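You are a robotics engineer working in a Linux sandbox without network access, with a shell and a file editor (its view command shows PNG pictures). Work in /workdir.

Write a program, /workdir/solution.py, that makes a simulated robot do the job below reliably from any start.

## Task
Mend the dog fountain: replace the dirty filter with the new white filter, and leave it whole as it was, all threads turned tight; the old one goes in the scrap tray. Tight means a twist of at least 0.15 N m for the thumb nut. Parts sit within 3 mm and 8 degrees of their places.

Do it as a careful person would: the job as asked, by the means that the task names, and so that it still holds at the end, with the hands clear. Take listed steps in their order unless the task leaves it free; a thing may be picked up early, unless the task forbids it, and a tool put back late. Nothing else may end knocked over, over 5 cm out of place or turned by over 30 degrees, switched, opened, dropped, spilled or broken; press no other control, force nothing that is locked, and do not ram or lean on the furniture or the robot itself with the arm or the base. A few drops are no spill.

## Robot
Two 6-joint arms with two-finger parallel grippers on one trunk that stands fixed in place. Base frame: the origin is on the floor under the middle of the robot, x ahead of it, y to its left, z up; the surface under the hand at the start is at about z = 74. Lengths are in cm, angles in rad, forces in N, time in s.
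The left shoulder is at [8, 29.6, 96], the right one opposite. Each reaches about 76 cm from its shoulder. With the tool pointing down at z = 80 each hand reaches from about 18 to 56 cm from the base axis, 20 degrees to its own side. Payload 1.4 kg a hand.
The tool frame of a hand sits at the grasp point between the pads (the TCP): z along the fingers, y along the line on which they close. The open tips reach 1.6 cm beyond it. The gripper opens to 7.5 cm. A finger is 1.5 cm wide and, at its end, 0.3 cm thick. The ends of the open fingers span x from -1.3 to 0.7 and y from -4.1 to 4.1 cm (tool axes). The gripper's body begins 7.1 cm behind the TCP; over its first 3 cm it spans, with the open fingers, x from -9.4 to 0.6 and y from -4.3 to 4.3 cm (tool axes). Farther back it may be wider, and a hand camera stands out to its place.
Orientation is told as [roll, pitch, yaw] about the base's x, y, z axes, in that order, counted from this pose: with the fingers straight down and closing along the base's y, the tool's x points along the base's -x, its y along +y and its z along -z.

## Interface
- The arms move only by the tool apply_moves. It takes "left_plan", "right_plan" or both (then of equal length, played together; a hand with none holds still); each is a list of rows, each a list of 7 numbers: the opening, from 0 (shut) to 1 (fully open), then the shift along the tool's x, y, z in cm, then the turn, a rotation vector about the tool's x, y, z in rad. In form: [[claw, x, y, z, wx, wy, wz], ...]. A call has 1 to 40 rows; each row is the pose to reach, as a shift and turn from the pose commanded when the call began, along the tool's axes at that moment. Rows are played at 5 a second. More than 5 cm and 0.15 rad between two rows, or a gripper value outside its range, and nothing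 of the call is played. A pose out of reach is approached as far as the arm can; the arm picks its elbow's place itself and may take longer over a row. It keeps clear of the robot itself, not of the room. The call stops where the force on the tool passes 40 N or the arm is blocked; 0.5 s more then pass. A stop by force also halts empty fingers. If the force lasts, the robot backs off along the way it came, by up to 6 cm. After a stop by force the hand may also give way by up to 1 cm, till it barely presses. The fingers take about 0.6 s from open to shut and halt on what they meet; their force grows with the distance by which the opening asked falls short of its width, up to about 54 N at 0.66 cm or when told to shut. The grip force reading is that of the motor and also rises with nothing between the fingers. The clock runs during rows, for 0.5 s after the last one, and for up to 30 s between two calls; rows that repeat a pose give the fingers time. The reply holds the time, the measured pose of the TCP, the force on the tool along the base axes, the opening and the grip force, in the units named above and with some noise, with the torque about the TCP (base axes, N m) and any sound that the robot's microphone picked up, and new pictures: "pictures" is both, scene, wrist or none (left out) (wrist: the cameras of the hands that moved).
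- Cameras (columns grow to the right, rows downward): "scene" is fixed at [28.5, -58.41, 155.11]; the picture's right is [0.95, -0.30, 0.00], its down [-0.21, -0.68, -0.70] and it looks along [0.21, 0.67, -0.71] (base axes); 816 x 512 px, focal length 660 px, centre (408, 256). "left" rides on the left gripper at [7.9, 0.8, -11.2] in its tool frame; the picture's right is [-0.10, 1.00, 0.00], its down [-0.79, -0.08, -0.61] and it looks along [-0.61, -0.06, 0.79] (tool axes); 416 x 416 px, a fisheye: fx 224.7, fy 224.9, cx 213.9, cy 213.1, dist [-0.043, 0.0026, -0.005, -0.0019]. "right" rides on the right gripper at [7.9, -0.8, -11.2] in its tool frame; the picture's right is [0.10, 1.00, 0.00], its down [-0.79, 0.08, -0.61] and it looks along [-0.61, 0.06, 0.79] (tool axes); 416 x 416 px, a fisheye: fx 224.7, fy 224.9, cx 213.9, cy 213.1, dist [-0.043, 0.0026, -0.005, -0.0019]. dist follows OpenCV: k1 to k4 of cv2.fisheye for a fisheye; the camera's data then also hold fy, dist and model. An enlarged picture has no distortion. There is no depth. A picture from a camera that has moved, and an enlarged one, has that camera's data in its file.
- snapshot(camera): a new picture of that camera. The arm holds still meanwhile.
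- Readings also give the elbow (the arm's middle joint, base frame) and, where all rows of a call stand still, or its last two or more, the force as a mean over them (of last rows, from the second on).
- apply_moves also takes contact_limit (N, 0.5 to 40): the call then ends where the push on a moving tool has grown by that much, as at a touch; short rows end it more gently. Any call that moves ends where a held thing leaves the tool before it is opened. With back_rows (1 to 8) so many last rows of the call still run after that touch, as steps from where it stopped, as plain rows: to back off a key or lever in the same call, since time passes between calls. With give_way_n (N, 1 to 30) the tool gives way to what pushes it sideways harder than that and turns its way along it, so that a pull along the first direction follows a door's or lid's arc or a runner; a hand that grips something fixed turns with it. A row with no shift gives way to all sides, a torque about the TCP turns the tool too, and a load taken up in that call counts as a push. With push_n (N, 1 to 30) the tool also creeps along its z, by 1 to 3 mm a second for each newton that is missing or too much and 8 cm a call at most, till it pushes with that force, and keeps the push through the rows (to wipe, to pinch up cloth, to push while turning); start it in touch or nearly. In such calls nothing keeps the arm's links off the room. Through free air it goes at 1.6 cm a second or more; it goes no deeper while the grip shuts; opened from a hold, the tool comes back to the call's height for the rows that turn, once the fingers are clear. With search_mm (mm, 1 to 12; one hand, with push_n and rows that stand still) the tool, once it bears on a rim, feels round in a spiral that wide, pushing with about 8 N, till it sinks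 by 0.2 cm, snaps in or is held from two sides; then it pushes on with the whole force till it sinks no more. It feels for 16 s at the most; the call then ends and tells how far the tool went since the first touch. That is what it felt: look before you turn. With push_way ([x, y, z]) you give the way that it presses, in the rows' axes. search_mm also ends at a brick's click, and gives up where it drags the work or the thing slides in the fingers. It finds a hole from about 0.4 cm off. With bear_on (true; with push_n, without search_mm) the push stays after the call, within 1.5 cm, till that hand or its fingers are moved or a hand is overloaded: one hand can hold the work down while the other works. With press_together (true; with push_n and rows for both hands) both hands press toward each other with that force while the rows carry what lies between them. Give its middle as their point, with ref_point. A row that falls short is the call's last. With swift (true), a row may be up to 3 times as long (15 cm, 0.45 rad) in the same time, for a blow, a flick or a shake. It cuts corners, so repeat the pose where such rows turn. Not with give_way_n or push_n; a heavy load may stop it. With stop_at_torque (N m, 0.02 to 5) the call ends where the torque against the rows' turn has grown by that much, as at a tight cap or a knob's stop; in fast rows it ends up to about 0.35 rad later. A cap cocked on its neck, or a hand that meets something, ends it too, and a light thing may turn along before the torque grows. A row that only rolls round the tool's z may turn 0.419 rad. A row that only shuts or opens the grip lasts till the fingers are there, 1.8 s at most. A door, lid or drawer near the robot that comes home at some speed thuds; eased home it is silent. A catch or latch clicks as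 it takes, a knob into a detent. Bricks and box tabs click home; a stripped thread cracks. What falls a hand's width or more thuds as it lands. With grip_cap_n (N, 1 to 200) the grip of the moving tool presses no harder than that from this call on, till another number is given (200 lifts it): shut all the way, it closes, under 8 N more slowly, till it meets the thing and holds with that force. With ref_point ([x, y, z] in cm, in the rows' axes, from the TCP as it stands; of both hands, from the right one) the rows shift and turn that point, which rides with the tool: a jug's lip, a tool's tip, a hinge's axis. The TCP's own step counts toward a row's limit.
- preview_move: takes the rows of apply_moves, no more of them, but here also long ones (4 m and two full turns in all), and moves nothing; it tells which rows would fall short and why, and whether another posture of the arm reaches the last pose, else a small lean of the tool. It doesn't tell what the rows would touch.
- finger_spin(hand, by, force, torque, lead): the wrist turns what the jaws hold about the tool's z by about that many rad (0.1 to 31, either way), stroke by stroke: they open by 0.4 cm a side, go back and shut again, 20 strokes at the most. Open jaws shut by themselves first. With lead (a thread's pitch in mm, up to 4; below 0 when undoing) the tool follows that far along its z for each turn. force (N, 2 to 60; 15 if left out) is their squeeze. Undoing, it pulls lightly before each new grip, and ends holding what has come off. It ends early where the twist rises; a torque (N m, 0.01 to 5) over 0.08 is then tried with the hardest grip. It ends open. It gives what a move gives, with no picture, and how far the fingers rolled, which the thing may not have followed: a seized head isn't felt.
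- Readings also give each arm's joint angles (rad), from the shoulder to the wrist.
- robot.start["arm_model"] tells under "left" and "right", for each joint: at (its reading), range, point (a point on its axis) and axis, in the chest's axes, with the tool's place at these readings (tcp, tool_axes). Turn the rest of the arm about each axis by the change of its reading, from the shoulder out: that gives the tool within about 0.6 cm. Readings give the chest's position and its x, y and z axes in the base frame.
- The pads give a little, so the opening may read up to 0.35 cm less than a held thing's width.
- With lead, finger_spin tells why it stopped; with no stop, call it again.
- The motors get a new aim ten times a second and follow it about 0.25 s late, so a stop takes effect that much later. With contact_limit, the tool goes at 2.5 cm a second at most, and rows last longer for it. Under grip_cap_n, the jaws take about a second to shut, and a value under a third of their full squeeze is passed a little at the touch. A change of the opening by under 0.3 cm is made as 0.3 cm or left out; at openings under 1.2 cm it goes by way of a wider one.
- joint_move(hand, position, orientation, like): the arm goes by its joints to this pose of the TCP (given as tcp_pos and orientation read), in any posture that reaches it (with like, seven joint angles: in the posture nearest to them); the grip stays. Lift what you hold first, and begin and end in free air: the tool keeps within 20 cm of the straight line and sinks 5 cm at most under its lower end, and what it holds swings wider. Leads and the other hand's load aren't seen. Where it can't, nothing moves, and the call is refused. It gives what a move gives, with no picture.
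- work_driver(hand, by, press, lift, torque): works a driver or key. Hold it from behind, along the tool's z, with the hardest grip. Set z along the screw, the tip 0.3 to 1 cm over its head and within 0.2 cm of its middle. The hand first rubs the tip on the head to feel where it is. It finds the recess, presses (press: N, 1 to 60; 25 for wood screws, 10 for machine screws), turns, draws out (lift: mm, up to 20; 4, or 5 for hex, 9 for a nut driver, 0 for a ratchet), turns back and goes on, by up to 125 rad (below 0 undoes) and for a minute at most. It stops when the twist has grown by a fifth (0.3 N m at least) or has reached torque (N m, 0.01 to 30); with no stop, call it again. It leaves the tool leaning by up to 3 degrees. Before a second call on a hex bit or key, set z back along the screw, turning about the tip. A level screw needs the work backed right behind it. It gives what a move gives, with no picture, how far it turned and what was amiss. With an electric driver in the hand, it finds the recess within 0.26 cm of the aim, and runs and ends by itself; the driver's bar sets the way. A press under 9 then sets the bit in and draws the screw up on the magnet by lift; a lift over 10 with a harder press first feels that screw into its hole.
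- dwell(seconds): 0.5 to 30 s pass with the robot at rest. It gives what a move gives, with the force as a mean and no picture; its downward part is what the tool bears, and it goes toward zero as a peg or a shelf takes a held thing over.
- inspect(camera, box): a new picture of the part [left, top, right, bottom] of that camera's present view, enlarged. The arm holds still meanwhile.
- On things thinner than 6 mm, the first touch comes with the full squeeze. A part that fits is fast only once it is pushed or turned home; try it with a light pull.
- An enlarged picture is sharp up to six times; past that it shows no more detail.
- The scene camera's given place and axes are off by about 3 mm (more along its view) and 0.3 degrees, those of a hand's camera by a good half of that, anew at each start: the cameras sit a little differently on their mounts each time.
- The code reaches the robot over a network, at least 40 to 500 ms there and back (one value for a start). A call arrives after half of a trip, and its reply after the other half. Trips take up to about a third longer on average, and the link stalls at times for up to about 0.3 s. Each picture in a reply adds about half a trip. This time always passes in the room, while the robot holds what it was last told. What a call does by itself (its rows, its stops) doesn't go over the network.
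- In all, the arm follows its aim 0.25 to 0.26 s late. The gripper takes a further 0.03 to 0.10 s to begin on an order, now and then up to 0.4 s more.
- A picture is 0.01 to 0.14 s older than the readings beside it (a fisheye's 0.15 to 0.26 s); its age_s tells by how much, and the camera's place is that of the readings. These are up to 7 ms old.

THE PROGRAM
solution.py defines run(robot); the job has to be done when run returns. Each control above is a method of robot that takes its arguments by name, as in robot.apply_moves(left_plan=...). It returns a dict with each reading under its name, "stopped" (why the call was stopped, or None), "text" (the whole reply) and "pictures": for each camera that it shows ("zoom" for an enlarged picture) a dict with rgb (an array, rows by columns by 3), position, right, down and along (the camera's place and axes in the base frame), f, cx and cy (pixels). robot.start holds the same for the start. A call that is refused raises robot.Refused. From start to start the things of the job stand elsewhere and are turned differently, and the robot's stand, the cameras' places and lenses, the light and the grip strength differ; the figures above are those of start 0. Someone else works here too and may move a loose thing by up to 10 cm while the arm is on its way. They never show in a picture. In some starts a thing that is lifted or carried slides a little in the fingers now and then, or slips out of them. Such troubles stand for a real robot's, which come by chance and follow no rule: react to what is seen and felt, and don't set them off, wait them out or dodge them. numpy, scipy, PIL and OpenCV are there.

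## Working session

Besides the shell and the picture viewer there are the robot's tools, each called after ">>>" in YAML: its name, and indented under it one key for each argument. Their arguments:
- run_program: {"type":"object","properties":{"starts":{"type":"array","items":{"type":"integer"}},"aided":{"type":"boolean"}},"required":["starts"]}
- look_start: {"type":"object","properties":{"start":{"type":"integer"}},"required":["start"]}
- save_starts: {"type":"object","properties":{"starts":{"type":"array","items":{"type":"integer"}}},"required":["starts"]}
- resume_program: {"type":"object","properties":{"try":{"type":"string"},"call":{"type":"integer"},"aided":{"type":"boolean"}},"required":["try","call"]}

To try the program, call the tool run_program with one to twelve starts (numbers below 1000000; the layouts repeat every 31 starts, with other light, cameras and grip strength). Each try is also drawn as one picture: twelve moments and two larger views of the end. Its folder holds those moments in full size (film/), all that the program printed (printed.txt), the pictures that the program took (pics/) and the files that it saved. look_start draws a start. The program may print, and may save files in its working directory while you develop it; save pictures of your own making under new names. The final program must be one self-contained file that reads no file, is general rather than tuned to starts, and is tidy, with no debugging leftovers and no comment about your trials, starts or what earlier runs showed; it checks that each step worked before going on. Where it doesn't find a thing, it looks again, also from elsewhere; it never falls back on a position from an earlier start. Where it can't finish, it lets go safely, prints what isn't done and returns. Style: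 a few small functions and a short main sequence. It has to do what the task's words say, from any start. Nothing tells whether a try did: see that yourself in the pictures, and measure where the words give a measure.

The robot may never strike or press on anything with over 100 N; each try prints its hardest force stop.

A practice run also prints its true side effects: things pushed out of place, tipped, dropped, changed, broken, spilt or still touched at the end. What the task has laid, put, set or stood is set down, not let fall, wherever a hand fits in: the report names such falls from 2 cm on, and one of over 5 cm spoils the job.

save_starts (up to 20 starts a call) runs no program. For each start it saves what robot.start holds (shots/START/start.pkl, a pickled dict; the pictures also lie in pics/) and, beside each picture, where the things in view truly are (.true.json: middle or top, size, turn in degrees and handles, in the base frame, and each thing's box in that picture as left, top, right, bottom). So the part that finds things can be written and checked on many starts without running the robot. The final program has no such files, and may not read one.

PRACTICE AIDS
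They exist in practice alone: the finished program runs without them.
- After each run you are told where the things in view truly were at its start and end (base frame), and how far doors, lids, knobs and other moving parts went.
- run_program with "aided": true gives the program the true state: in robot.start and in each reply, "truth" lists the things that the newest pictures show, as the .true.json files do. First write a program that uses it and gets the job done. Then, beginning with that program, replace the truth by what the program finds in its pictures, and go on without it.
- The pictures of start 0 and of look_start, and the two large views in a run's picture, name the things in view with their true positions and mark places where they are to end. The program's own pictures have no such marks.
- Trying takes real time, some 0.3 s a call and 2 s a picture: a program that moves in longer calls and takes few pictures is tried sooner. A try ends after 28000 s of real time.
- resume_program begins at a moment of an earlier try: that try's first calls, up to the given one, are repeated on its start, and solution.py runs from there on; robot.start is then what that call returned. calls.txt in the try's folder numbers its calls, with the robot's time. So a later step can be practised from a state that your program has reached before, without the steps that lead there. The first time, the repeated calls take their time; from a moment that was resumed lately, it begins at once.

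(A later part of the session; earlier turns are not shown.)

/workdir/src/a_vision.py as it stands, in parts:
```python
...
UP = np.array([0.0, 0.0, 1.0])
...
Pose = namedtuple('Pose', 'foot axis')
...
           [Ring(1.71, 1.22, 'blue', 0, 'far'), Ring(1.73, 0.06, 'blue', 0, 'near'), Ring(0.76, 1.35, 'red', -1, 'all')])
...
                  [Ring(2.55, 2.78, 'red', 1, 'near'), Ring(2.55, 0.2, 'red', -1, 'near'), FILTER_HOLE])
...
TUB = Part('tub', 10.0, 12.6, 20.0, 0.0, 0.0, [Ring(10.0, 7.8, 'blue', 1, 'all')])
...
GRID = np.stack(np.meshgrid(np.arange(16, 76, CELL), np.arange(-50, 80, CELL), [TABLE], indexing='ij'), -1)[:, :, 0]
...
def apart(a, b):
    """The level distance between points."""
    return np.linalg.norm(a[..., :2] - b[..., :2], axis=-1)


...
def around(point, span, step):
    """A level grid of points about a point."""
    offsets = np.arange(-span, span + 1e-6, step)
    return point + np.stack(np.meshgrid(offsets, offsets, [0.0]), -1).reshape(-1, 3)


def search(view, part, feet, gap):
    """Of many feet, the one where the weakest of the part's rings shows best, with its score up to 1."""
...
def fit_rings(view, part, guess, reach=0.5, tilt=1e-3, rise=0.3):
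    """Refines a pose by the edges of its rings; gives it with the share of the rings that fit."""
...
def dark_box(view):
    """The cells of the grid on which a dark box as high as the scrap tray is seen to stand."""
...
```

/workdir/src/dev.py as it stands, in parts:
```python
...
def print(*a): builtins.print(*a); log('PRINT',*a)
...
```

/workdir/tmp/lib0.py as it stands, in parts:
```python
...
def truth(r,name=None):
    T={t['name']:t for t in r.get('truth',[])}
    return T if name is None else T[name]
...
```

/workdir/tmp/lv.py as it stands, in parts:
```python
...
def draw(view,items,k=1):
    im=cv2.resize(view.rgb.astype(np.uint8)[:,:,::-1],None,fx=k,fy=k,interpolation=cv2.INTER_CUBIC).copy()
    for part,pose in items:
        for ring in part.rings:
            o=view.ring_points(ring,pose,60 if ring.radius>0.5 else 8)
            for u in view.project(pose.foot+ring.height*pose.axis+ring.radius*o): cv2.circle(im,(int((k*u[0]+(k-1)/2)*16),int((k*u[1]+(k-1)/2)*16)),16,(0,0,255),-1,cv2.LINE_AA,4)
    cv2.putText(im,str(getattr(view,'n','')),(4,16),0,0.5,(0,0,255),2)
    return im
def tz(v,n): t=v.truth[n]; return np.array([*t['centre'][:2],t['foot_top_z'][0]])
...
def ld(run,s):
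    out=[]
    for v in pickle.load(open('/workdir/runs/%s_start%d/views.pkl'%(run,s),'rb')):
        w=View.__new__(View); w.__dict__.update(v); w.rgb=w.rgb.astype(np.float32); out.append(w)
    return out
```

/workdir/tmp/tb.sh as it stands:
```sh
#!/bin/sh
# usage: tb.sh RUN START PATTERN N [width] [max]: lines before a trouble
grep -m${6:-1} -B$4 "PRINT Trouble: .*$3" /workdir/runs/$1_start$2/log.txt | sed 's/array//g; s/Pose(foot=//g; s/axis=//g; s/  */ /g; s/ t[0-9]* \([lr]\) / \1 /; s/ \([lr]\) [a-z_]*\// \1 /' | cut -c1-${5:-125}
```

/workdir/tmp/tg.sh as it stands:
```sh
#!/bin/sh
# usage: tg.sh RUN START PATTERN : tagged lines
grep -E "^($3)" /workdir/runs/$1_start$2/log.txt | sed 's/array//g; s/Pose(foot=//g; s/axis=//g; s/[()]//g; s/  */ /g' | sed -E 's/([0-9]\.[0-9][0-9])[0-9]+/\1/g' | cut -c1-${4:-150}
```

>>> run_program:
  starts: [29,3,5,27,4,6]
  aided: true

```text
start 29: the program ran to its end; ended at 1825 s after 1086 calls; force stops 0; side effects: none; picture: runs/031_start29/film.png
truly, at the start (base frame, cm): fountain tub middle [53.5, 37.0, 80.3], turned -33.0 degrees; white filter middle [35.7, 21.8, 75.5], turned 0.0 degrees; steel drinking tray middle [53.5, 37.0, 82.7], turned -33.0 degrees; fountain spout middle [53.5, 37.0, 86.1], turned -33.0 degrees; scrap top [40.6, -10.5, 74.4], turned -83.0 degrees; scrap tray middle [40.6, -10.5, 75.5], turned -83.0 degrees; china owl middle [48.5, 4.0, 78.6], turned -79.0 degrees; china duck middle [36.5, 62.0, 77.6], turned -86.0 degrees
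truly, at the end (base frame, cm): fountain tub middle [52.5, 37.1, 80.3], turned -36.0 degrees; steel drinking tray middle [52.6, 37.1, 82.7], turned -33.0 degrees; fountain spout middle [52.5, 37.1, 86.1], turned -34.0 degrees; dirty filter middle [40.3, -10.8, 75.9], turned -94.0 degrees; scrap top [40.6, -10.5, 74.4], turned -83.0 degrees; china duck middle [36.5, 62.0, 77.6], turned -86.0 degrees; scrap tray middle [40.6, -10.5, 75.5], turned -83.0 degrees; china owl middle [48.5, 4.0, 78.6], turned -79.0 degrees
The fountain is mended.

start 3: the program ran to its end; ended at 998 s after 605 calls; force stops 0; side effects: none; picture: runs/031_start3/film.png
truly, at the start (base frame, cm): fountain tub middle [56.6, 18.4, 80.3], turned -117.0 degrees; white filter middle [36.9, 7.2, 75.5], turned -40.0 degrees; steel drinking tray middle [56.6, 18.4, 82.7], turned -117.0 degrees; fountain spout middle [56.6, 18.4, 86.1], turned -117.0 degrees; scrap top [57.0, -18.7, 74.4], turned -87.0 degrees; china owl middle [48.5, -1.0, 78.6], turned -79.0 degrees; china duck middle [36.5, 56.9, 77.6], turned -86.0 degrees; scrap tray middle [57.0, -18.7, 75.5], turned -87.0 degrees
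truly, at the end (base frame, cm): fountain tub middle [48.0, 21.3, 80.3], turned -117.0 degrees; white filter middle [36.9, 7.2, 75.5], turned -40.0 degrees; steel drinking tray middle [58.8, 43.8, 75.7], turned -91.0 degrees; thumb nut middle [36.5, 44.3, 74.7], turned -157.0 degrees; fountain spout middle [33.7, 33.8, 75.5], turned -97.0 degrees; dirty filter middle [56.7, -19.3, 75.9], turned 175.0 degrees; scrap top [57.0, -18.7, 74.4], turned -87.0 degrees; china duck middle [36.5, 56.9, 77.6], turned -86.0 degrees
Trouble: the fountain is not to be seen.
Trouble: the dirty filter is not seen in the scrap tray.
Trouble: the scrap tray is not to be seen.
Trouble: the scrap tray is not to be seen.
Trouble: the scrap tray is not to be seen.
Not done: put the dirty filter in the scrap tray; fit the white filter; fit the thumb nut; fit the drinking tray; fit the spout; put the fountain back.

start 5: the program ran to its end; ended at 2025 s after 1186 calls; force stops 0; side effects: none; picture: runs/031_start5/film.png
truly, at the start (base frame, cm): fountain tub middle [48.8, 36.9, 80.3], turned -121.0 degrees; white filter middle [38.0, 15.6, 75.5], turned 145.0 degrees; steel drinking tray middle [48.8, 36.9, 82.7], turned -121.0 degrees; fountain spout middle [48.8, 36.9, 86.1], turned -121.0 degrees; scrap top [55.0, -4.7, 74.4], turned -121.0 degrees; scrap tray middle [55.0, -4.7, 75.5], turned -121.0 degrees; china duck middle [36.5, 67.0, 77.6], turned -86.0 degrees; china owl middle [48.5, 9.0, 78.6], turned -79.0 degrees
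truly, at the end (base frame, cm): fountain tub middle [48.3, 37.4, 80.3], turned -126.0 degrees; steel drinking tray middle [48.3, 37.4, 82.7], turned -118.0 degrees; fountain spout middle [48.3, 37.4, 86.1], turned -125.0 degrees; dirty filter middle [54.2, -5.4, 75.9], turned 170.0 degrees; scrap top [55.0, -4.7, 74.4], turned -121.0 degrees; china owl middle [48.5, 9.0, 78.6], turned -79.0 degrees; china duck middle [36.5, 67.0, 77.6], turned -86.0 degrees
Trouble: the thumb nut slipped from the hand.
The fountain is mended.

start 27: the program ran to its end; ended at 2145 s after 1206 calls; force stops 0; side effects: none; picture: runs/031_start27/film.png
truly, at the start (base frame, cm): fountain tub middle [52.2, 20.1, 80.3], turned -119.0 degrees; white filter middle [47.0, 1.6, 75.5], turned 163.0 degrees; steel drinking tray middle [52.2, 20.1, 82.7], turned -119.0 degrees; fountain spout middle [52.2, 20.1, 86.1], turned -119.0 degrees; scrap top [62.6, -16.5, 74.4], turned -59.0 degrees; china owl middle [48.5, -6.0, 78.6], turned -79.0 degrees; china duck middle [36.5, 51.9, 77.6], turned -86.0 degrees; scrap tray middle [62.6, -16.5, 75.5], turned -59.0 degrees
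truly, at the end (base frame, cm): fountain tub middle [45.2, 22.1, 80.3], turned -120.0 degrees; steel drinking tray middle [45.3, 22.2, 82.7], turned -118.0 degrees; fountain spout middle [45.2, 22.1, 86.1], turned -117.0 degrees; dirty filter middle [62.1, -16.6, 75.9], turned 164.0 degrees; scrap top [62.6, -16.5, 74.4], turned -59.0 degrees; china duck middle [36.5, 51.9, 77.6], turned -86.0 degrees; china owl middle [48.5, -6.0, 78.6], turned -79.0 degrees
Trouble: the thumb nut was not caught.
Trouble: the thumb nut is out of reach.
Trouble: the drinking tray slipped from the hand.
Trouble: the spout slipped from the hand.
Trouble: the spout is not to be seen.
Trouble: the spout is not to be seen.
Trouble: the spout is not to be seen.
Not done: fit the spout; put the fountain back.

start 4: the program ran to its end; ended at 1782 s after 1019 calls; force stops 0; side effects: none; picture: runs/031_start4/film.png
truly, at the start (base frame, cm): fountain tub middle [53.9, 19.9, 80.3], turned -102.0 degrees; white filter middle [36.8, -5.4, 75.5], turned -65.0 degrees; steel drinking tray middle [53.9, 19.9, 82.7], turned -102.0 degrees; fountain spout middle [53.9, 19.9, 86.1], turned -102.0 degrees; scrap top [59.1, -13.7, 74.4], turned -97.0 degrees; china owl middle [48.5, -6.0, 78.6], turned -79.0 degrees; china duck middle [36.5, 51.9, 77.6], turned -86.0 degrees; scrap tray middle [59.1, -13.7, 75.5], turned -97.0 degrees
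truly, at the end (base frame, cm): fountain tub middle [53.4, 20.4, 80.3], turned -106.0 degrees; steel drinking tray middle [53.4, 20.4, 82.7], turned -111.0 degrees; fountain spout middle [53.4, 20.4, 86.1], turned -105.0 degrees; dirty filter middle [59.1, -14.1, 75.9], turned -162.0 degrees; scrap top [59.1, -13.7, 74.4], turned -97.0 degrees; china duck middle [36.5, 51.9, 77.6], turned -86.0 degrees; china owl middle [48.5, -6.0, 78.6], turned -79.0 degrees
Trouble: the dirty filter is no longer where it was seen.
The fountain is mended.

start 6: the program ran to its end; ended at 1594 s after 1024 calls; force stops 0; side effects: none; picture: runs/031_start6/film.png
truly, at the start (base frame, cm): fountain tub middle [53.8, 23.0, 80.3], turned -52.0 degrees; white filter middle [37.3, 3.0, 75.5], turned -138.0 degrees; steel drinking tray middle [53.8, 23.0, 82.7], turned -52.0 degrees; fountain spout middle [53.8, 23.0, 86.1], turned -52.0 degrees; scrap top [53.4, -18.6, 74.4], turned -89.0 degrees; china owl middle [48.5, -6.0, 78.6], turned -79.0 degrees; china duck middle [36.5, 51.9, 77.6], turned -86.0 degrees; scrap tray middle [53.4, -18.6, 75.5], turned -89.0 degrees
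truly, at the end (base frame, cm): fountain tub middle [53.2, 23.6, 80.3], turned -64.0 degrees; steel drinking tray middle [53.2, 23.6, 82.7], turned -80.0 degrees; fountain spout middle [53.2, 23.6, 86.1], turned -50.0 degrees; dirty filter middle [53.1, -18.8, 75.9], turned -115.0 degrees; scrap top [53.4, -18.5, 74.4], turned -89.0 degrees; scrap tray middle [53.4, -18.5, 75.5], turned -89.0 degrees; china owl middle [48.5, -6.0, 78.6], turned -79.0 degrees
The fountain is mended.
```

```bash
cd /workdir && tmp/tb.sh 031 5 'slipped' 9 150; echo; tmp/tb.sh 031 27 'not caught' 6 130; tmp/tb.sh 031 27 'out of reach' 2 130;  tmp/tb.sh 031 27 'tray slipped' 7 150; tmp/tb.sh 031 27 'spout slipped' 8 150; tmp/tg.sh 031 27 'PICK|PUT|SPOT thumb|LOAD|HEIGHT|SEAT' 160
```

```text
 #383 l take_off/ease_up [44.59 31.22 82.7 ] [ 0.2 -24.6 2.1] F [-2.1 -0.4 -2.3] Tz 0.03 w 3.19 
 #384 l take_off/ease_up [44.61 31.26 82.78] [ 0.2 -24.6 2.1] F [-0.2 -1.5 -3.3] Tz 0.07 w 3.19 
 #385 l take_off/ease_up [44.7 31.24 83.06] [ 0.2 -24.9 2. ] F [ 0.8 -1.3 -3. ] Tz 0.04 w 3.19 
 #386 l take_off/ease_up [44.67 31.25 83.25] [ 0.2 -24.7 2. ] F [ 0. -0.5 -2.9] Tz 0.02 w 3.19 
 #387 l take_off/ease_up [44.67 31.22 83.44] [ 0.2 -24.6 2.1] F [ 0. -0.3 -3. ] Tz 0.04 w 3.19 
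 #388 l take_off/ease_up [44.68 31.21 83.61] [ 0.2 -24.7 2.1] F [-0.7 -0.3 -4.1] Tz 0.05 w 3.19 
 #389 l take_off/ease_up [44.67 31.27 83.85] [ 0.2 -24.7 2.1] F [ 0.7 -0.2 -2.7] Tz 0.03 w 3.19 
STAYED ([44.57, 31.2 , 74. ]), ([0. , 0.01, 1. ]))
 #392 l take_off/move [44.81 31.37 88.82] [ 0.2 -25.4 2.2] F [-0.6 -1.1 -2. ] Tz 0.12 w 0.0 stopped in row 9 (left hand): the held thing left the tool
PRINT Trouble: the thumb nut slipped from the hand.

 #653 l grip/move [30.68 -2.72 75.1 ] [ 0.2 -25. -67.7] F [-0.2 0.2 -0.4] Tz 0.03 w 4.86 
 #654 l grip/move [30.59 -2.76 75.11] [ 0.2 -25. -67.8] F [ 0.9 -0.5 0.6] Tz 0.02 w 4.86 
 #655 l grip/move [30.61 -2.73 75.09] [ 0.2 -25. -67.7] F [-0.1 1.6 1.9] Tz 0.02 w 4.86 
 #656 l grip/move [30.56 -2.72 74.99] [ 0.3 -24.9 -67.8] F [-1.7 2.8 1.5] Tz 0.03 w 4.86 
 #657 l grip/set_claw [30.52 -2.77 74.95] [ 0.1 -25. -67.9] F [-1.3 2.9 2.6] Tz 0.05 w 0.0 
 #658 l open_for/set_claw [30.53 -2.75 74.95] [ 0.1 -24.9 -67.8] F [-0.4 -0.2 0.7] Tz 0.03 w 4.88 
PRINT Trouble: the thumb nut was not caught.
 #689 l look_from/move [ 28.99 0.19 105.31] [ -0.8 -24.7 -10.6] F [-2.4 4.5 -4.3] Tz -0.07 w 7.47 
 #692 l travel/move [ 34.69 -17.37 91.63] [ -0. -51.9 -58.1] F [-1.6 3.2 0.1] Tz 0.05 w 7.47 
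PRINT Trouble: the thumb nut is out of reach.
 #986 l grip/lower [55.16 45.87 78.48] [ -0. -26.3 19.7] F [-0.4 0.5 2.5] Tz -0.05 w 4.67 
 #987 l grip/lower [55.2 45.86 78. ] [ -0. -26.2 19.7] F [-0.7 -0.3 2.4] Tz -0.06 w 4.67 
 #988 l grip/lower [55.18 45.85 77.47] [ -0. -26.2 19.7] F [-0.7 -0.8 1.9] Tz -0.05 w 4.67 
 #989 l grip/lower [55.23 45.89 77.04] [ -0. -26.3 19.7] F [-1. -1.2 1.2] Tz -0.03 w 4.67 
 #990 l grip/lower [55.3 45.85 76.64] [ -0. -26.2 19.7] F [0.4 0.2 2.8] Tz -0.03 w 4.67 
 #991 l grip/set_claw [55.27 45.82 76.54] [ -0.2 -26.2 19.8] F [-2.7 -1.1 3.5] Tz -0.12 w 3.04 
 #992 l lift/move [55.35 45.89 89.89] [ -0.2 -26.6 19.9] F [ 0.1 0.3 -0.1] Tz -0.02 w 0.0 stopped in row 13 (left hand): the held thing left the tool;
PRINT Trouble: the drinking tray slipped from the hand.
 #1101 l put_on/lower [44.69 22.48 89.1 ] [ -0.2 -26.3 -10.6] F [ 0.1 -0.1 2.1] Tz 0.03 w 4.37 
 #1102 l put_on/lower [44.72 22.51 88.82] [ -0.2 -26.2 -10.6] F [-0.9 -0.3 0.5] Tz 0.03 w 4.37 
 #1103 l put_on/lower [44.78 22.46 88.69] [ -0.2 -26.4 -10.7] F [ 0.2 -0.2 1.6] Tz 0.02 w 4.37 
 #1104 l put_on/lower [44.8 22.42 88.42] [ -0.2 -26.4 -10.7] F [ 0.2 -0.2 1.3] Tz 0.02 w 4.37 
 #1105 l put_on/lower [44.77 22.49 88.27] [ -0.2 -26.4 -10.6] F [ 0.1 -0.9 1.7] Tz 0.03 w 4.37 
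 #1106 l put_on/lower [44.76 22.48 88.05] [ -0.2 -26.6 -10.6] F [-0.2 -0.1 1.9] Tz 0.06 w 4.37 
 #1107 l put_on/lower [44.76 22.44 87.81] [ -0.2 -26.6 -10.7] F [ 0.3 -0.8 2.1] Tz 0.06 w 4.37 
 #1108 l put_on/lower [44.6 22.47 87.97] [ -0.5 -26.4 -10.7] F [-2.1 -0.2 2. ] Tz 0.0 w 0.0 stopped in row 2 (left hand): the held thing left the tool
PRINT Trouble: the spout slipped from the hand.
HEIGHT spout -0.09 spout [45.2, 22.4] z84.5 y-119 t0
PUT spout [32.5 36.5 74. ] 0.0
LOAD spout [32.46, 36.69, 89.26], [-0.01, -0. , 1. ] [32.35, 36.54, 89.26], [-0.01, -0.01, 1. ] spout [33.1, 37.2] z89.2 y-94 t0
PUT drinking tray [55. 45.5 74. ] 0.0
LOAD drinking tray [54.7 , 45.68, 88.85], [ 0., -0., 1.] [54.65, 45.45, 88.75], [0., 0., 1.] tray [55.1, 46.4] z88.8 y-92 t1
SPOT thumb nut [30.5 -3. 74. ] 2.09
HEIGHT thumb nut 1.20 nut [45.1, 22.4] z81.8 y161 t0
PUT thumb nut [30.5 -3. 74. ] 0.0
LOAD thumb nut [30.71, -2.73, 91.06], [0. , 0.01, 1. ] [30.81, -3.04, 90.99], [-0.02, 0.02, 1. ] nut [29.7, -4.1] z90.6 y113 t1
HEIGHT dirty filter 0.29 old [45.1, 22.4] z77.6 y-119 t0
PUT dirty filter [29.5 12.5 74. ] 0.0
LOAD dirty filter [29.55, 12.68, 89.83], [-0., 0., 1.] [29.27, 12.64, 89.97], [0., 0., 1.] old [29.0, 11.4] z89.5 y-145 t0
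PICK dirty filter [29.1 13.25 72.8 ] [29.35 13.03 73.57] [ 0. 34.07] old [29.5, 11.3] z74.0 y-145 t0
PUT dirty filter [ 62.28 -16.04 74.4 ] 0.0
LOAD dirty filter [ 62.26, -15.91, 89.63], [-0.01, 0. , 1. ] [ 62.24, -15.86, 89.72], [-0.06, -0.02, 1. ] old [61.8, -16.3] z90.6 y164 t1
PICK white filter [47.44 2.16 74.28] [47.35 2.16 74.21] [ 0. 25.] new [47.0, 1.6] z74.0 y163 t0
LOAD white filter [44.25, 23.07, 89.51], [ 0. , -0.01, 1. ] [44.35, 22.89, 89.49], [-0.01, -0.01, 1. ] new [44.5, 22.7] z89.4 y-174 t0
SEAT white filter -0.12
HEIGHT white filter 0.09 new [45.1, 22.5] z77.6 y-174 t0
PICK thumb nut [31.06 -3.45 73.5 ] [30.6 -2.82 74.54] [-15. 25.] nut [29.7, -3.9] z74.0 y113 t0
SPOT thumb nut [33. 14. 74.] 2.09
PICK thumb nut [ 39.03 -24.65 72.4 ] [ 38.8 -24.77 72.96] [ 0. 25.] nut [38.7, -25.2] z74.0 y-154 t0
PUT thumb nut [33. 14. 74.] 0.0
LOAD thumb nut [33.18, 14.06, 90.62], [-0. , -0.01, 1. ] [33.24, 14.12, 90.65], [-0. , -0.04, 1. ] nut [33.6, 13.0] z90.9 y-105 t1
PICK thumb nut [34.35 12.96 73.11] [33.6 13.58 74.24] [ 0. 25.] nut [33.4, 12.7] z74.0 y-105 t0
LOAD thumb nut [44.99, 22.7 , 91.26], [-0.01, -0. , 1. ] [45.06, 22.49, 91.12], [-0.03, 0. , 1. ] nut [45.2, 22.3] z91.0 y-84 t1
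SEAT thumb nut 0.02
HEIGHT thumb nut -0.20 nut [45.2, 22.1] z80.6 y-102 t0
PICK drinking tray [55.28 45.85 73.76] [55.23 45.82 73.77] [ 0. 26.5] tray [55.9, 46.9] z74.0 y-91 t0
PICK drinking tray [55.66 45.29 73.78] [55.69 45.02 73.76] [ 0. 26.95] tray [56.3, 46.3] z74.0 y-88 t0
LOAD drinking tray [44.48, 22.42, 88.44], [ 0.03, -0. , 1. ] [44.49, 22.29, 88.42], [ 0.02, -0.01, 1. ] tray [44.8, 22.1] z88.0 y-118 t2
SEAT drinking tray -0.09
HEIGHT drinking tray 0.0 tray [45.3, 22.1] z81.0 y-118 t0
PICK spout [32.32 36.62 74.53] [32.53 36.62 73.99] [ 0. 25.] spout [33.4, 37.2] z74.0 y-94 t0
LOAD spout [45.15, 22.49, 89.08], [-0.01, 0. , 1. ] [45.47, 22.22, 88.9 ], [ 0.02, -0.01, 1. ] spout [45.5, 22.2] z89.0 y-119 t0
```

```bash
cd /workdir && tmp/tb.sh 031 3 'fountain is not' 3 150; tmp/tg.sh 031 3 'SCRAP|FOUNTAIN right' 150; cat > tmp/q.py <<'E'
from lv import *
vs=ld('031',3); ims=[]
for v in vs:
    if v.where[0]=='see_fountain' and v.hand[0]=='right' and tz(v,'tray')[2]<76:
        t=tz(v,'tub'); ft,sc=search(v,TUB,around(t,2,.1),10/12); p,q=fit_rings(v,TUB,Pose(ft,UP),1.33,0.05); print(v.n,sc,q,p); ims.append(draw(v,[(TUB,p)]))
ims=ims[:2]
for v in vs:
    if v.where[:2]==['look_down','scrap_old_filter']:
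        t=np.array(v.truth['scrap']['top']); ft,sc=search(v,OLD_FILTER,around(t,4,.13),.25); p,q=fit_rings(v,OLD_FILTER,Pose(ft,UP)); print(v.n,sc,q,p,dark_box(v)[apart(GRID,p.foot)<6].mean()); ims.append(draw(v,[(OLD_FILTER,p)]))
v=[v for v in ld('031',27) if v.where[:2]==['close_look','pick'] and 630<v.n<660][0]
c=np.array([31.06,-3.45,73.5]); ft,sc=search(v,NUT,around(c,1.5,.1),.25); p,q=fit_rings(v,NUT,Pose(ft,UP)); print(ft,sc,p,q); ims.append(cv2.resize(draw(v,[(NUT,p)]),(416,416)))
cv2.imwrite('/workdir/tmp/m.png',np.hstack(ims))
E
python3 tmp/q.py
```

```text
 #88 r approach_fountain/set_claw [ 25.88 -36.02 99.97] [ 0. -24.7 -17.1] F [-0.1 -0.1 -0.3] Tz -0.04 w 7.52 
 #89 r travel/move [36.93 7.85 91.96] [ 49.6 -0.3 -38.9] F [-3.1 -5.7 0.1] Tz 0.02 w 7.52 
 #92 r approach_fountain/move [40.05 11.66 88.88] [ 49.4 -0.1 -38.7] F [-3. -3.9 2.3] Tz 0.09 w 7.52 
PRINT Trouble: the fountain is not to be seen.
FOUNTAIN right [47.17 21.7 74. ] [-3.11 3.5 0. ] -1.79 tub [47.6, 21.1] z74.0 y-116 t0
FOUNTAIN right [47.56 22.25 74. ] [-3.2 2.15 0. ] -1.84 tub [48.0, 21.3] z74.0 y-117 t0
SCRAP [ 57.82 -19.64 74. ] [ 57. -19. 74.] [57.0, -18.7, 74.4]
SCRAP [ 57. -19. 74.4] [ 56.93 -19.08 74. ] [57.0, -18.7, 74.4]
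SCRAPPED None None old [56.7, -19.3] z74.4 y175 t0
517 0.8678182 0.9 Pose(foot=array([47.31, 21.99, 73.74]), axis=array([0.02, 0.02, 1.  ]))
565 0.51401 0.6330275229357798 Pose(foot=array([ 57.29, -19.12,  72.74]), axis=array([-0., -0.,  1.])) 0.6363636363636364
[30.96 -3.95 73.5 ] 0.939035 Pose(foot=array([30.6 , -2.82, 74.54]), axis=array([-0.,  0.,  1.])) 0.853448275862069
```

View /workdir/tmp/m.png

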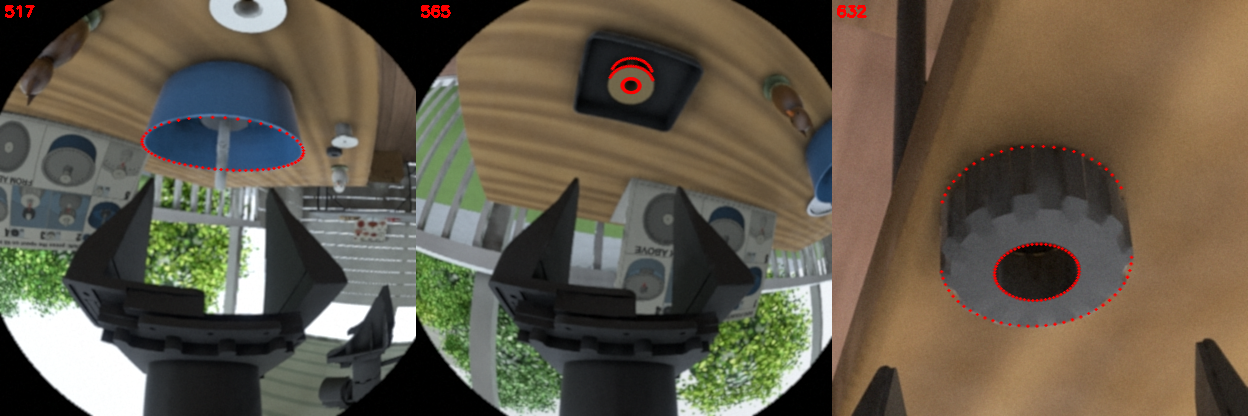

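```bash
cd /workdir && wc -l src/*.py && cat src/a_vision.py
```

```text
  348 src/a_vision.py
  253 src/b_arm.py
  660 src/c_job.py
   52 src/dev.py
    0 src/none.py
   60 src/t1.py
   15 src/t2.py
   59 src/t3.py
   79 src/t4.py
   20 src/t5.py
   10 src/t6.py
    5 src/t7.py
   36 src/t8.py
 1597 total
"""Changes the filter of the dog fountain.

Every part of the fountain is round, so a part is modelled as a few rings about one axis and
is found by fitting those rings to the edges in a picture. The left hand does the work, leaning
outward for reach; the right hand holds the fountain down and serves the scrap tray.
Lengths are in cm, angles in rad, forces in N.
"""
from collections import namedtuple
from contextlib import suppress
from copy import copy
from functools import cached_property, partial

import cv2
import numpy as np
from scipy.ndimage import map_coordinates
from scipy.optimize import least_squares
from scipy.spatial.transform import Rotation

UP = np.array([0.0, 0.0, 1.0])
TABLE = 74.0

# A ring's height counts from the part's foot. Its sign is +1 where the inside is the brighter side
# in the given shade, -1 where it is the darker one, 0 for either; arc is the half that is seen.
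Ring = namedtuple('Ring', 'radius height shade sign arc')
Part = namedtuple('Part', 'name radius height width grip_height seat rings')
Pose = namedtuple('Pose', 'foot axis')

FILTER_HOLE = Ring(0.98, 3.0, 'red', -1, 'all')
SPOUT = Part('spout', 2.3, 3.05, 4.4, 2.55, 10.55,
             [Ring(2.27, 2.95, 'white', 0, 'far'), Ring(2.3, 2.78, 'white', 0, 'near'),
              Ring(0.23, 2.8, 'white', -1, 'all')])
TRAY = Part('drinking tray', 10.4, 3.5, 3.1, 2.95, 7.0, [Ring(10.4, 1.15, 'white', 1, 'all')])
NUT = Part('thumb nut', 1.75, 1.35, 3.3, 0.85, 6.6,
           [Ring(1.71, 1.22, 'blue', 0, 'far'), Ring(1.73, 0.06, 'blue', 0, 'near'), Ring(0.76, 1.35, 'red', -1, 'all')])
NUT_ON_FILTER = NUT._replace(rings=[Ring(1.73, 0.06, 'red', -1, 'near')])
OLD_FILTER = Part('dirty filter', 2.55, 3.0, 4.8, 2.0, 3.6,
                  [Ring(2.55, 2.78, 'red', 1, 'near'), Ring(2.55, 0.2, 'red', -1, 'near'), FILTER_HOLE])
NEW_FILTER = Part('white filter', 2.55, 3.0, 4.8, 2.0, 3.6,
                  [Ring(2.55, 3.0, 'white', 1, 'far'), Ring(2.55, 2.78, 'white', 1, 'near'), FILTER_HOLE])
TUB = Part('tub', 10.0, 12.6, 20.0, 0.0, 0.0, [Ring(10.0, 7.8, 'blue', 1, 'all')])
HOLE_RADIUS, HOLE_HEIGHT, HOLE_COUNT = 8.18, 0.2, 36
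FINGER_ROW = 200
CELL = 0.5
GRID = np.stack(np.meshgrid(np.arange(16, 76, CELL), np.arange(-50, 80, CELL), [TABLE], indexing='ij'), -1)[:, :, 0]


class Trouble(Exception):
    """A step did not work."""


def unit(v):
    return v / np.linalg.norm(v, axis=-1, keepdims=True)


def apart(a, b):
    """The level distance between points."""
    return np.linalg.norm(a[..., :2] - b[..., :2], axis=-1)


def turn(rotvec):
    return Rotation.from_rotvec(rotvec).as_matrix()


def righting(axis):
    """The shortest turn that sets an axis upright, as a rotation vector."""
    return np.cross(axis, UP) / np.sinc(np.arccos(min(axis[2], 1.0)) / np.pi)


def circle(axis, angles):
    """Unit vectors round an axis."""
    first = unit(np.cross([0.0, 1.0, 0.0], axis))
    return np.cos(angles)[:, None] * first + np.sin(angles)[:, None] * np.cross(axis, first)


def leaning(slope):
    return unit(np.array([slope[0], slope[1], 1.0]))


class View:
    """A picture with the place and the axes of its camera."""

    def __init__(self, picture, position=None, axes=None):
        self.rgb = picture['rgb'].astype(np.float32)
        self.position = np.array(picture['position'] if position is None else position, float)
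        self.axes = np.array([picture[k] for k in ('right', 'down', 'along')] if axes is None else axes, float)
        self.focal = np.array([picture['f'], picture.get('fy', picture['f'])])
        self.centre = np.array([picture['cx'], picture['cy']]) - 0.5
        self.dist = picture.get('dist')

    def bend(self, angle):
        return 1 + sum(k * angle ** (2 * i + 2) for i, k in enumerate(self.dist))

    def project(self, points):
        c = (points - self.position) @ self.axes.T
        if self.dist is None:
            scale = 1 / np.maximum(c[..., 2], 1e-3)
        else:
            off = np.hypot(c[..., 0], c[..., 1]) + 1e-9
            angle = np.minimum(np.arctan2(off, c[..., 2]), 1.4)
            scale = angle * self.bend(angle) / off
        return c[..., :2] * scale[..., None] * self.focal + self.centre

    def rays(self, pixels):
        xy = (pixels - self.centre) / self.focal
        off = np.linalg.norm(xy, axis=-1, keepdims=True) + 1e-9
        angle = np.arctan(off)
        for _ in range(0 if self.dist is None else 8):
            angle = off / self.bend(angle)
        return np.concatenate([xy / off * np.sin(angle), np.cos(angle)], -1) @ self.axes

    def on_plane(self, pixels, point, normal=UP):
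        rays = self.rays(pixels)
        return self.position + rays * ((point - self.position) @ normal / np.minimum(rays @ normal, -1e-3))[..., None]

    @cached_property
    def shades(self):
        """Brightness and colour on a logarithmic scale."""
        red, _, blue = np.moveaxis(np.log(cv2.GaussianBlur(self.rgb, (0, 0), 0.7) + 25), 2, 0)
        return {'white': np.minimum(red, blue), 'red': red, 'blue': blue - red}

    def ring_points(self, ring, pose, count):
        """Points of the visible arc of a ring, as their outward directions."""
        outward = circle(pose.axis, np.linspace(0, 2 * np.pi, count, endpoint=False))
        sight = self.position - pose.foot
        facing = outward @ unit(sight - pose.axis * (sight @ pose.axis))
        return outward[{'all': facing > -2, 'near': facing > 0.3, 'far': facing < 0.1}[ring.arc]]


def sample(image, pixels):
    return map_coordinates(image, [pixels[..., 1], pixels[..., 0]], order=1, cval=np.nan)


def around(point, span, step):
    """A level grid of points about a point."""
    offsets = np.arange(-span, span + 1e-6, step)
    return point + np.stack(np.meshgrid(offsets, offsets, [0.0]), -1).reshape(-1, 3)


def search(view, part, feet, gap):
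    """Of many feet, the one where the weakest of the part's rings shows best, with its score up to 1."""
    scores = []
    for ring in part.rings:
        outward = view.ring_points(ring, Pose(feet.mean(0), UP), 24)
        half = min(gap, 0.7 * ring.radius)
        inner, outer = (sample(view.shades[ring.shade], view.project(feet[:, None] + ring.height * UP + r * outward))
                        for r in (ring.radius - half, ring.radius + half))
        contrast = np.nan_to_num(inner - outer)
        scores.append(np.clip(contrast * ring.sign if ring.sign else abs(contrast), -0.3, 0.3).mean(1) / 0.3)
    score = (np.min(scores, 0) + np.mean(scores, 0)) / 2
    return feet[score.argmax()], score.max()


def ring_edges(view, part, pose, reach):
    """For points of the part's rings: the point, and the nearest strong edge across the ring."""
    found, total = [], 0
    for ring in part.rings:
        image, outward = view.shades[ring.shade], view.ring_points(ring, pose, 120 if ring.radius > 0.5 else 24)
        points = pose.foot + ring.height * pose.axis + ring.radius * outward
        pixels = view.project(points)
        across = unit(view.project(points + 0.01 * np.cross(pose.axis, outward)) - pixels)[:, ::-1] * [1, -1]
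        across *= np.sign(((view.project(points + 0.01 * outward) - pixels) * across).sum(1))[:, None]
        scale = view.focal[0] / np.linalg.norm(pose.foot - view.position)
        length = max(2.0, min(reach, ring.radius) * scale)
        steps = np.arange(-length, length + 0.5, 0.5)
        line = pixels[:, None] + steps[:, None] * across[:, None]
        fall = np.nan_to_num(sample(image, line - across[:, None]) - sample(image, line + across[:, None]))
        fall = fall * ring.sign if ring.sign else abs(fall)
        best = (fall * np.exp(-(steps / length) ** 2)).argmax(1).clip(1, len(steps) - 2)
        low, mid, high = (fall[np.arange(len(best)), best + k] for k in (-1, 0, 1))
        shift = steps[best] + 0.25 * np.clip((high - low) / np.maximum(2 * mid - low - high, 1e-6), -1, 1)
        keep = mid > 0.04
        total += np.isfinite(sample(image, pixels)).sum()
        rows = np.column_stack([outward * ring.radius, np.full(len(best), ring.height), across,
                                pixels + shift[:, None] * across])
        found.append(rows[keep])
    return np.vstack(found), max(total, 1)


def fit_rings(view, part, guess, reach=0.5, tilt=1e-3, rise=0.3):
    """Refines a pose by the edges of its rings; gives it with the share of the rings that fit."""
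    pose, start = guess, np.r_[guess.foot, guess.axis[:2] / guess.axis[2]]
    x, scale = start, view.focal[0] / np.linalg.norm(guess.foot - view.position)
    for length in (reach, 0.6 * reach, 0.2, 0.12, 0.08):
        edges, total = ring_edges(view, part, pose, length)
        if len(edges) < 12:
            return guess, 0.0
        former, soft = pose.axis, max(0.6, 0.25 * length * scale)

        def misfit(x):
            axis = leaning(x[3:])
            points = x[:3] + edges[:, :3] @ turn(np.cross(former, axis)).T + edges[:, 3:4] * axis
            error = ((view.project(points) - edges[:, 6:8]) * edges[:, 4:6]).sum(1) / soft
            error = np.sign(error) * np.sqrt(np.log1p(error ** 2))
            return np.r_[error, (x - start) / [0.5, 0.5, rise, tilt, tilt]]

        result = least_squares(misfit, x, x_scale=[1, 1, 1, 0.1, 0.1], max_nfev=25)
        x = result.x
        pose = Pose(x[:3], leaning(x[3:]))
    return pose, (abs(result.fun[:-5]) < 1.1).sum() / total


def dark_dots(view, size):
    """The middles of the small dark spots on a bright ground."""
    grey = view.rgb.mean(2)
    kernel = cv2.getStructuringElement(cv2.MORPH_ELLIPSE, (size, size))
    ground = cv2.morphologyEx(grey, cv2.MORPH_CLOSE, kernel)
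    depth = (ground - grey) / (ground + 20)
    _, labels, stats, _ = cv2.connectedComponentsWithStats((depth > 0.22).astype(np.uint8))
    dots = []
    for label, (x, y, w, h, area) in enumerate(stats[1:], 1):
        if area >= max(2, 0.5 * w * h) and max(w, h) < min(size, 3 * min(w, h) + 2):
            rows, cols = np.nonzero(labels[y:y + h, x:x + w] == label)
            weight = depth[rows + y, cols + x] - 0.2
            dots.append([x + cols @ weight / weight.sum(), y + rows @ weight / weight.sum()])
    return np.array(dots).reshape(-1, 2)


def fit_holes(view, guess, span=2.0):
    """The pose of the drinking tray from its ring of holes, or None."""
    scale = view.focal[0] / np.linalg.norm(guess.foot - view.position)
    dots = dark_dots(view, 2 * int(0.5 * scale + 2) + 1)
    grid, trials = around(np.zeros(3), span, 0.25), []
    for rise in np.arange(-1.5, 1.6, 0.5):
        middle = guess.foot + (HOLE_HEIGHT + rise) * guess.axis
        gap = np.linalg.norm(view.on_plane(dots, middle, guess.axis) - (middle + grid)[:, None], axis=2) - HOLE_RADIUS
        votes = np.exp(-(gap / 0.3) ** 2).sum(1)
        trials.append((votes.max(), middle + grid[votes.argmax()], abs(gap[votes.argmax()]) < 0.9))
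    _, middle, near = max(trials, key=lambda trial: trial[0])
    if near.sum() < 10:
        return None
    dots = dots[near]

    def spokes(x):
        return view.on_plane(dots, x[:3], leaning(x[3:5])) - x[:3]

    def holes(x):
        angles = x[5] + np.arange(HOLE_COUNT) * 2 * np.pi / HOLE_COUNT
        return view.project(x[:3] + HOLE_RADIUS * circle(leaning(x[3:5]), angles))

    start = np.r_[middle, guess.axis[:2] / guess.axis[2]]
    x = least_squares(lambda x: np.r_[np.linalg.norm(spokes(x), axis=1) - HOLE_RADIUS, 0.3 * (x - start)[3:]],
                      start, loss='cauchy', f_scale=0.1).x
    east, north = circle(leaning(x[3:]), np.array([0, np.pi / 2])) @ spokes(x).T
    x = np.r_[x, np.angle(np.exp(1j * HOLE_COUNT * np.arctan2(north, east)).sum()) / HOLE_COUNT]
    for soft in (2.0, 1.0, 0.4):
        match = np.linalg.norm(dots[:, None] - holes(x), axis=2).argmin(1)
        x = least_squares(lambda x: (holes(x)[match] - dots).ravel(), x, loss='cauchy', f_scale=soft).x
    good = (np.linalg.norm(holes(x)[match] - dots, axis=1) < 0.8).sum()
    if good < max(10, 0.6 * len(dots)):
        return None
    axis = leaning(x[3:5])
    return Pose(x[:3] - HOLE_HEIGHT * axis, axis)


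def fingertip(red, pixel, zoom=6, half=16):
    """The pixel of a dark fingertip that points up in the picture, near a guess, or None."""
    warp = np.array([[zoom, 0, zoom * (half - pixel[0])], [0, zoom, zoom * (half - pixel[1])]])
    patch = cv2.warpAffine(red, warp, (2 * half * zoom, 2 * half * zoom), flags=cv2.INTER_CUBIC)
    dark, light = np.percentile(patch[-4 * zoom:], 10), np.median(patch[:8 * zoom])
    _, labels, stats, _ = cv2.connectedComponentsWithStats((patch < (dark + light) / 2).astype(np.uint8))
    if light < 1.6 * dark + 10 or len(stats) < 2:
        return None
    finger = 1 + stats[1:, cv2.CC_STAT_AREA].argmax()
    top = stats[finger, cv2.CC_STAT_TOP]
    cols = np.nonzero(labels[top:top + 3 * zoom] == finger)[1]
    if top < 4 * zoom or np.ptp(cols) > 7 * zoom:
        return None
    return pixel + np.array([cols.mean(), top]) / zoom - half


def from_above(view, height=0.0):
    """A view laid out on the table's grid: how far it differs from the table in two hues and in brightness."""
    pixels = view.project(GRID + height * UP).astype(np.float32)
    rgb = cv2.remap(cv2.GaussianBlur(view.rgb, (0, 0), 1.0), pixels[..., 0], pixels[..., 1], cv2.INTER_LINEAR)
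    red, green, blue = np.moveaxis(np.log(rgb + 6), 2, 0)
    colour = np.dstack([red - green, green - blue, green])
    wood = (red - blue > 0.3) & (GRID[..., 0] > 30) & (pixels[..., 1] < FINGER_ROW)
    return colour - (np.median(colour[wood], axis=0) if wood.any() else 9.0), pixels


def depth_in(mask):
    """How far each cell of a mask lies from its border."""
    return CELL * cv2.distanceTransform(np.pad(mask, 1).astype(np.uint8), cv2.DIST_L2, 5)[1:-1, 1:-1]


def largest(mask):
    count, labels, stats, _ = cv2.connectedComponentsWithStats(mask.astype(np.uint8))
    return labels == 1 + stats[1:, cv2.CC_STAT_AREA].argmax() if count > 1 else mask


class Ground:
    """A map of the table top and of what stands on it."""

    SLACK = 1.5

    def __init__(self, views):
        self.views, rooms = views, []
        for view in views:
            colour = from_above(view)[0]
            other = (abs(colour[..., 0]) > 0.06) | (abs(colour[..., 1]) > 0.085) | (colour[..., 2] < -0.7)
            rooms.append(depth_in(cv2.medianBlur(other.astype(np.uint8), 3) == 0))
        bare = largest(np.max(rooms, axis=0) > self.SLACK)
        if not bare.any():
            raise Trouble('the table is not to be seen')
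        hull = cv2.convexHull(cv2.findNonZero(bare.astype(np.uint8)))
        table = cv2.fillConvexPoly(np.zeros(bare.shape, np.uint8), hull, 1) > 0
        self.edge = depth_in(table) + self.SLACK * table
        self.taken = ~bare & (self.edge > 2 + self.SLACK)

    def changed(self, point, radius, taken):
        """The map with a round patch taken or set free."""
        other = copy(self)
        other.taken = np.where(apart(GRID, point) < radius + self.SLACK, taken, self.taken)
        return other

    def room(self, points):
        """How far points lie from the nearest thing."""
        distances = CELL * cv2.distanceTransform((~self.taken).astype(np.uint8), cv2.DIST_L2, 5)
        cells = np.moveaxis((points - GRID[0, 0])[..., :2] / CELL, -1, 0)
        return map_coordinates(distances, cells, order=1, mode='nearest') + self.SLACK

    def headroom(self, points, yaw):
        """The room to spare for the wrist and the camera, which hang behind a hand that reaches down to points."""
        back = -np.stack([np.cos(yaw), np.sin(yaw), 0 * yaw], -1)
        return np.min([self.room(points + step * back) for step in (9, 12, 15)], axis=0) - 4.5


def dark_box(view):
    """The cells of the grid on which a dark box as high as the scrap tray is seen to stand."""
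    dark = np.ones(GRID.shape[:2], bool)
    for height in (0.4, 2.6):
        colour, pixels = from_above(view, height)
        warm, yellow, bright = np.moveaxis(colour, -1, 0)
        dark &= (bright < -0.45) & (warm < -0.1) & (yellow < -0.18) & (warm + yellow > -0.9)
        dark &= (abs(pixels - 208) < 200).all(-1) & (np.linalg.norm(pixels - 208, axis=-1) < 225)
    return cv2.morphologyEx(dark.astype(np.uint8), cv2.MORPH_CLOSE, np.ones((3, 3))) > 0


def find_scrap_tray(view, within):
    """The middle of the scrap tray among some cells of the grid, or None."""
    cores = depth_in(dark_box(view)) > 3.0
    count, labels = cv2.connectedComponents(cores.astype(np.uint8))
    for label in range(1, count):
        cells = labels == label
        _, sides, _ = cv2.minAreaRect(GRID[cells][:, :2].astype(np.float32))
        if within[cells].all() and 3 < min(sides) and max(sides) < 13:
            return GRID[cells].mean(0)
    return None
```

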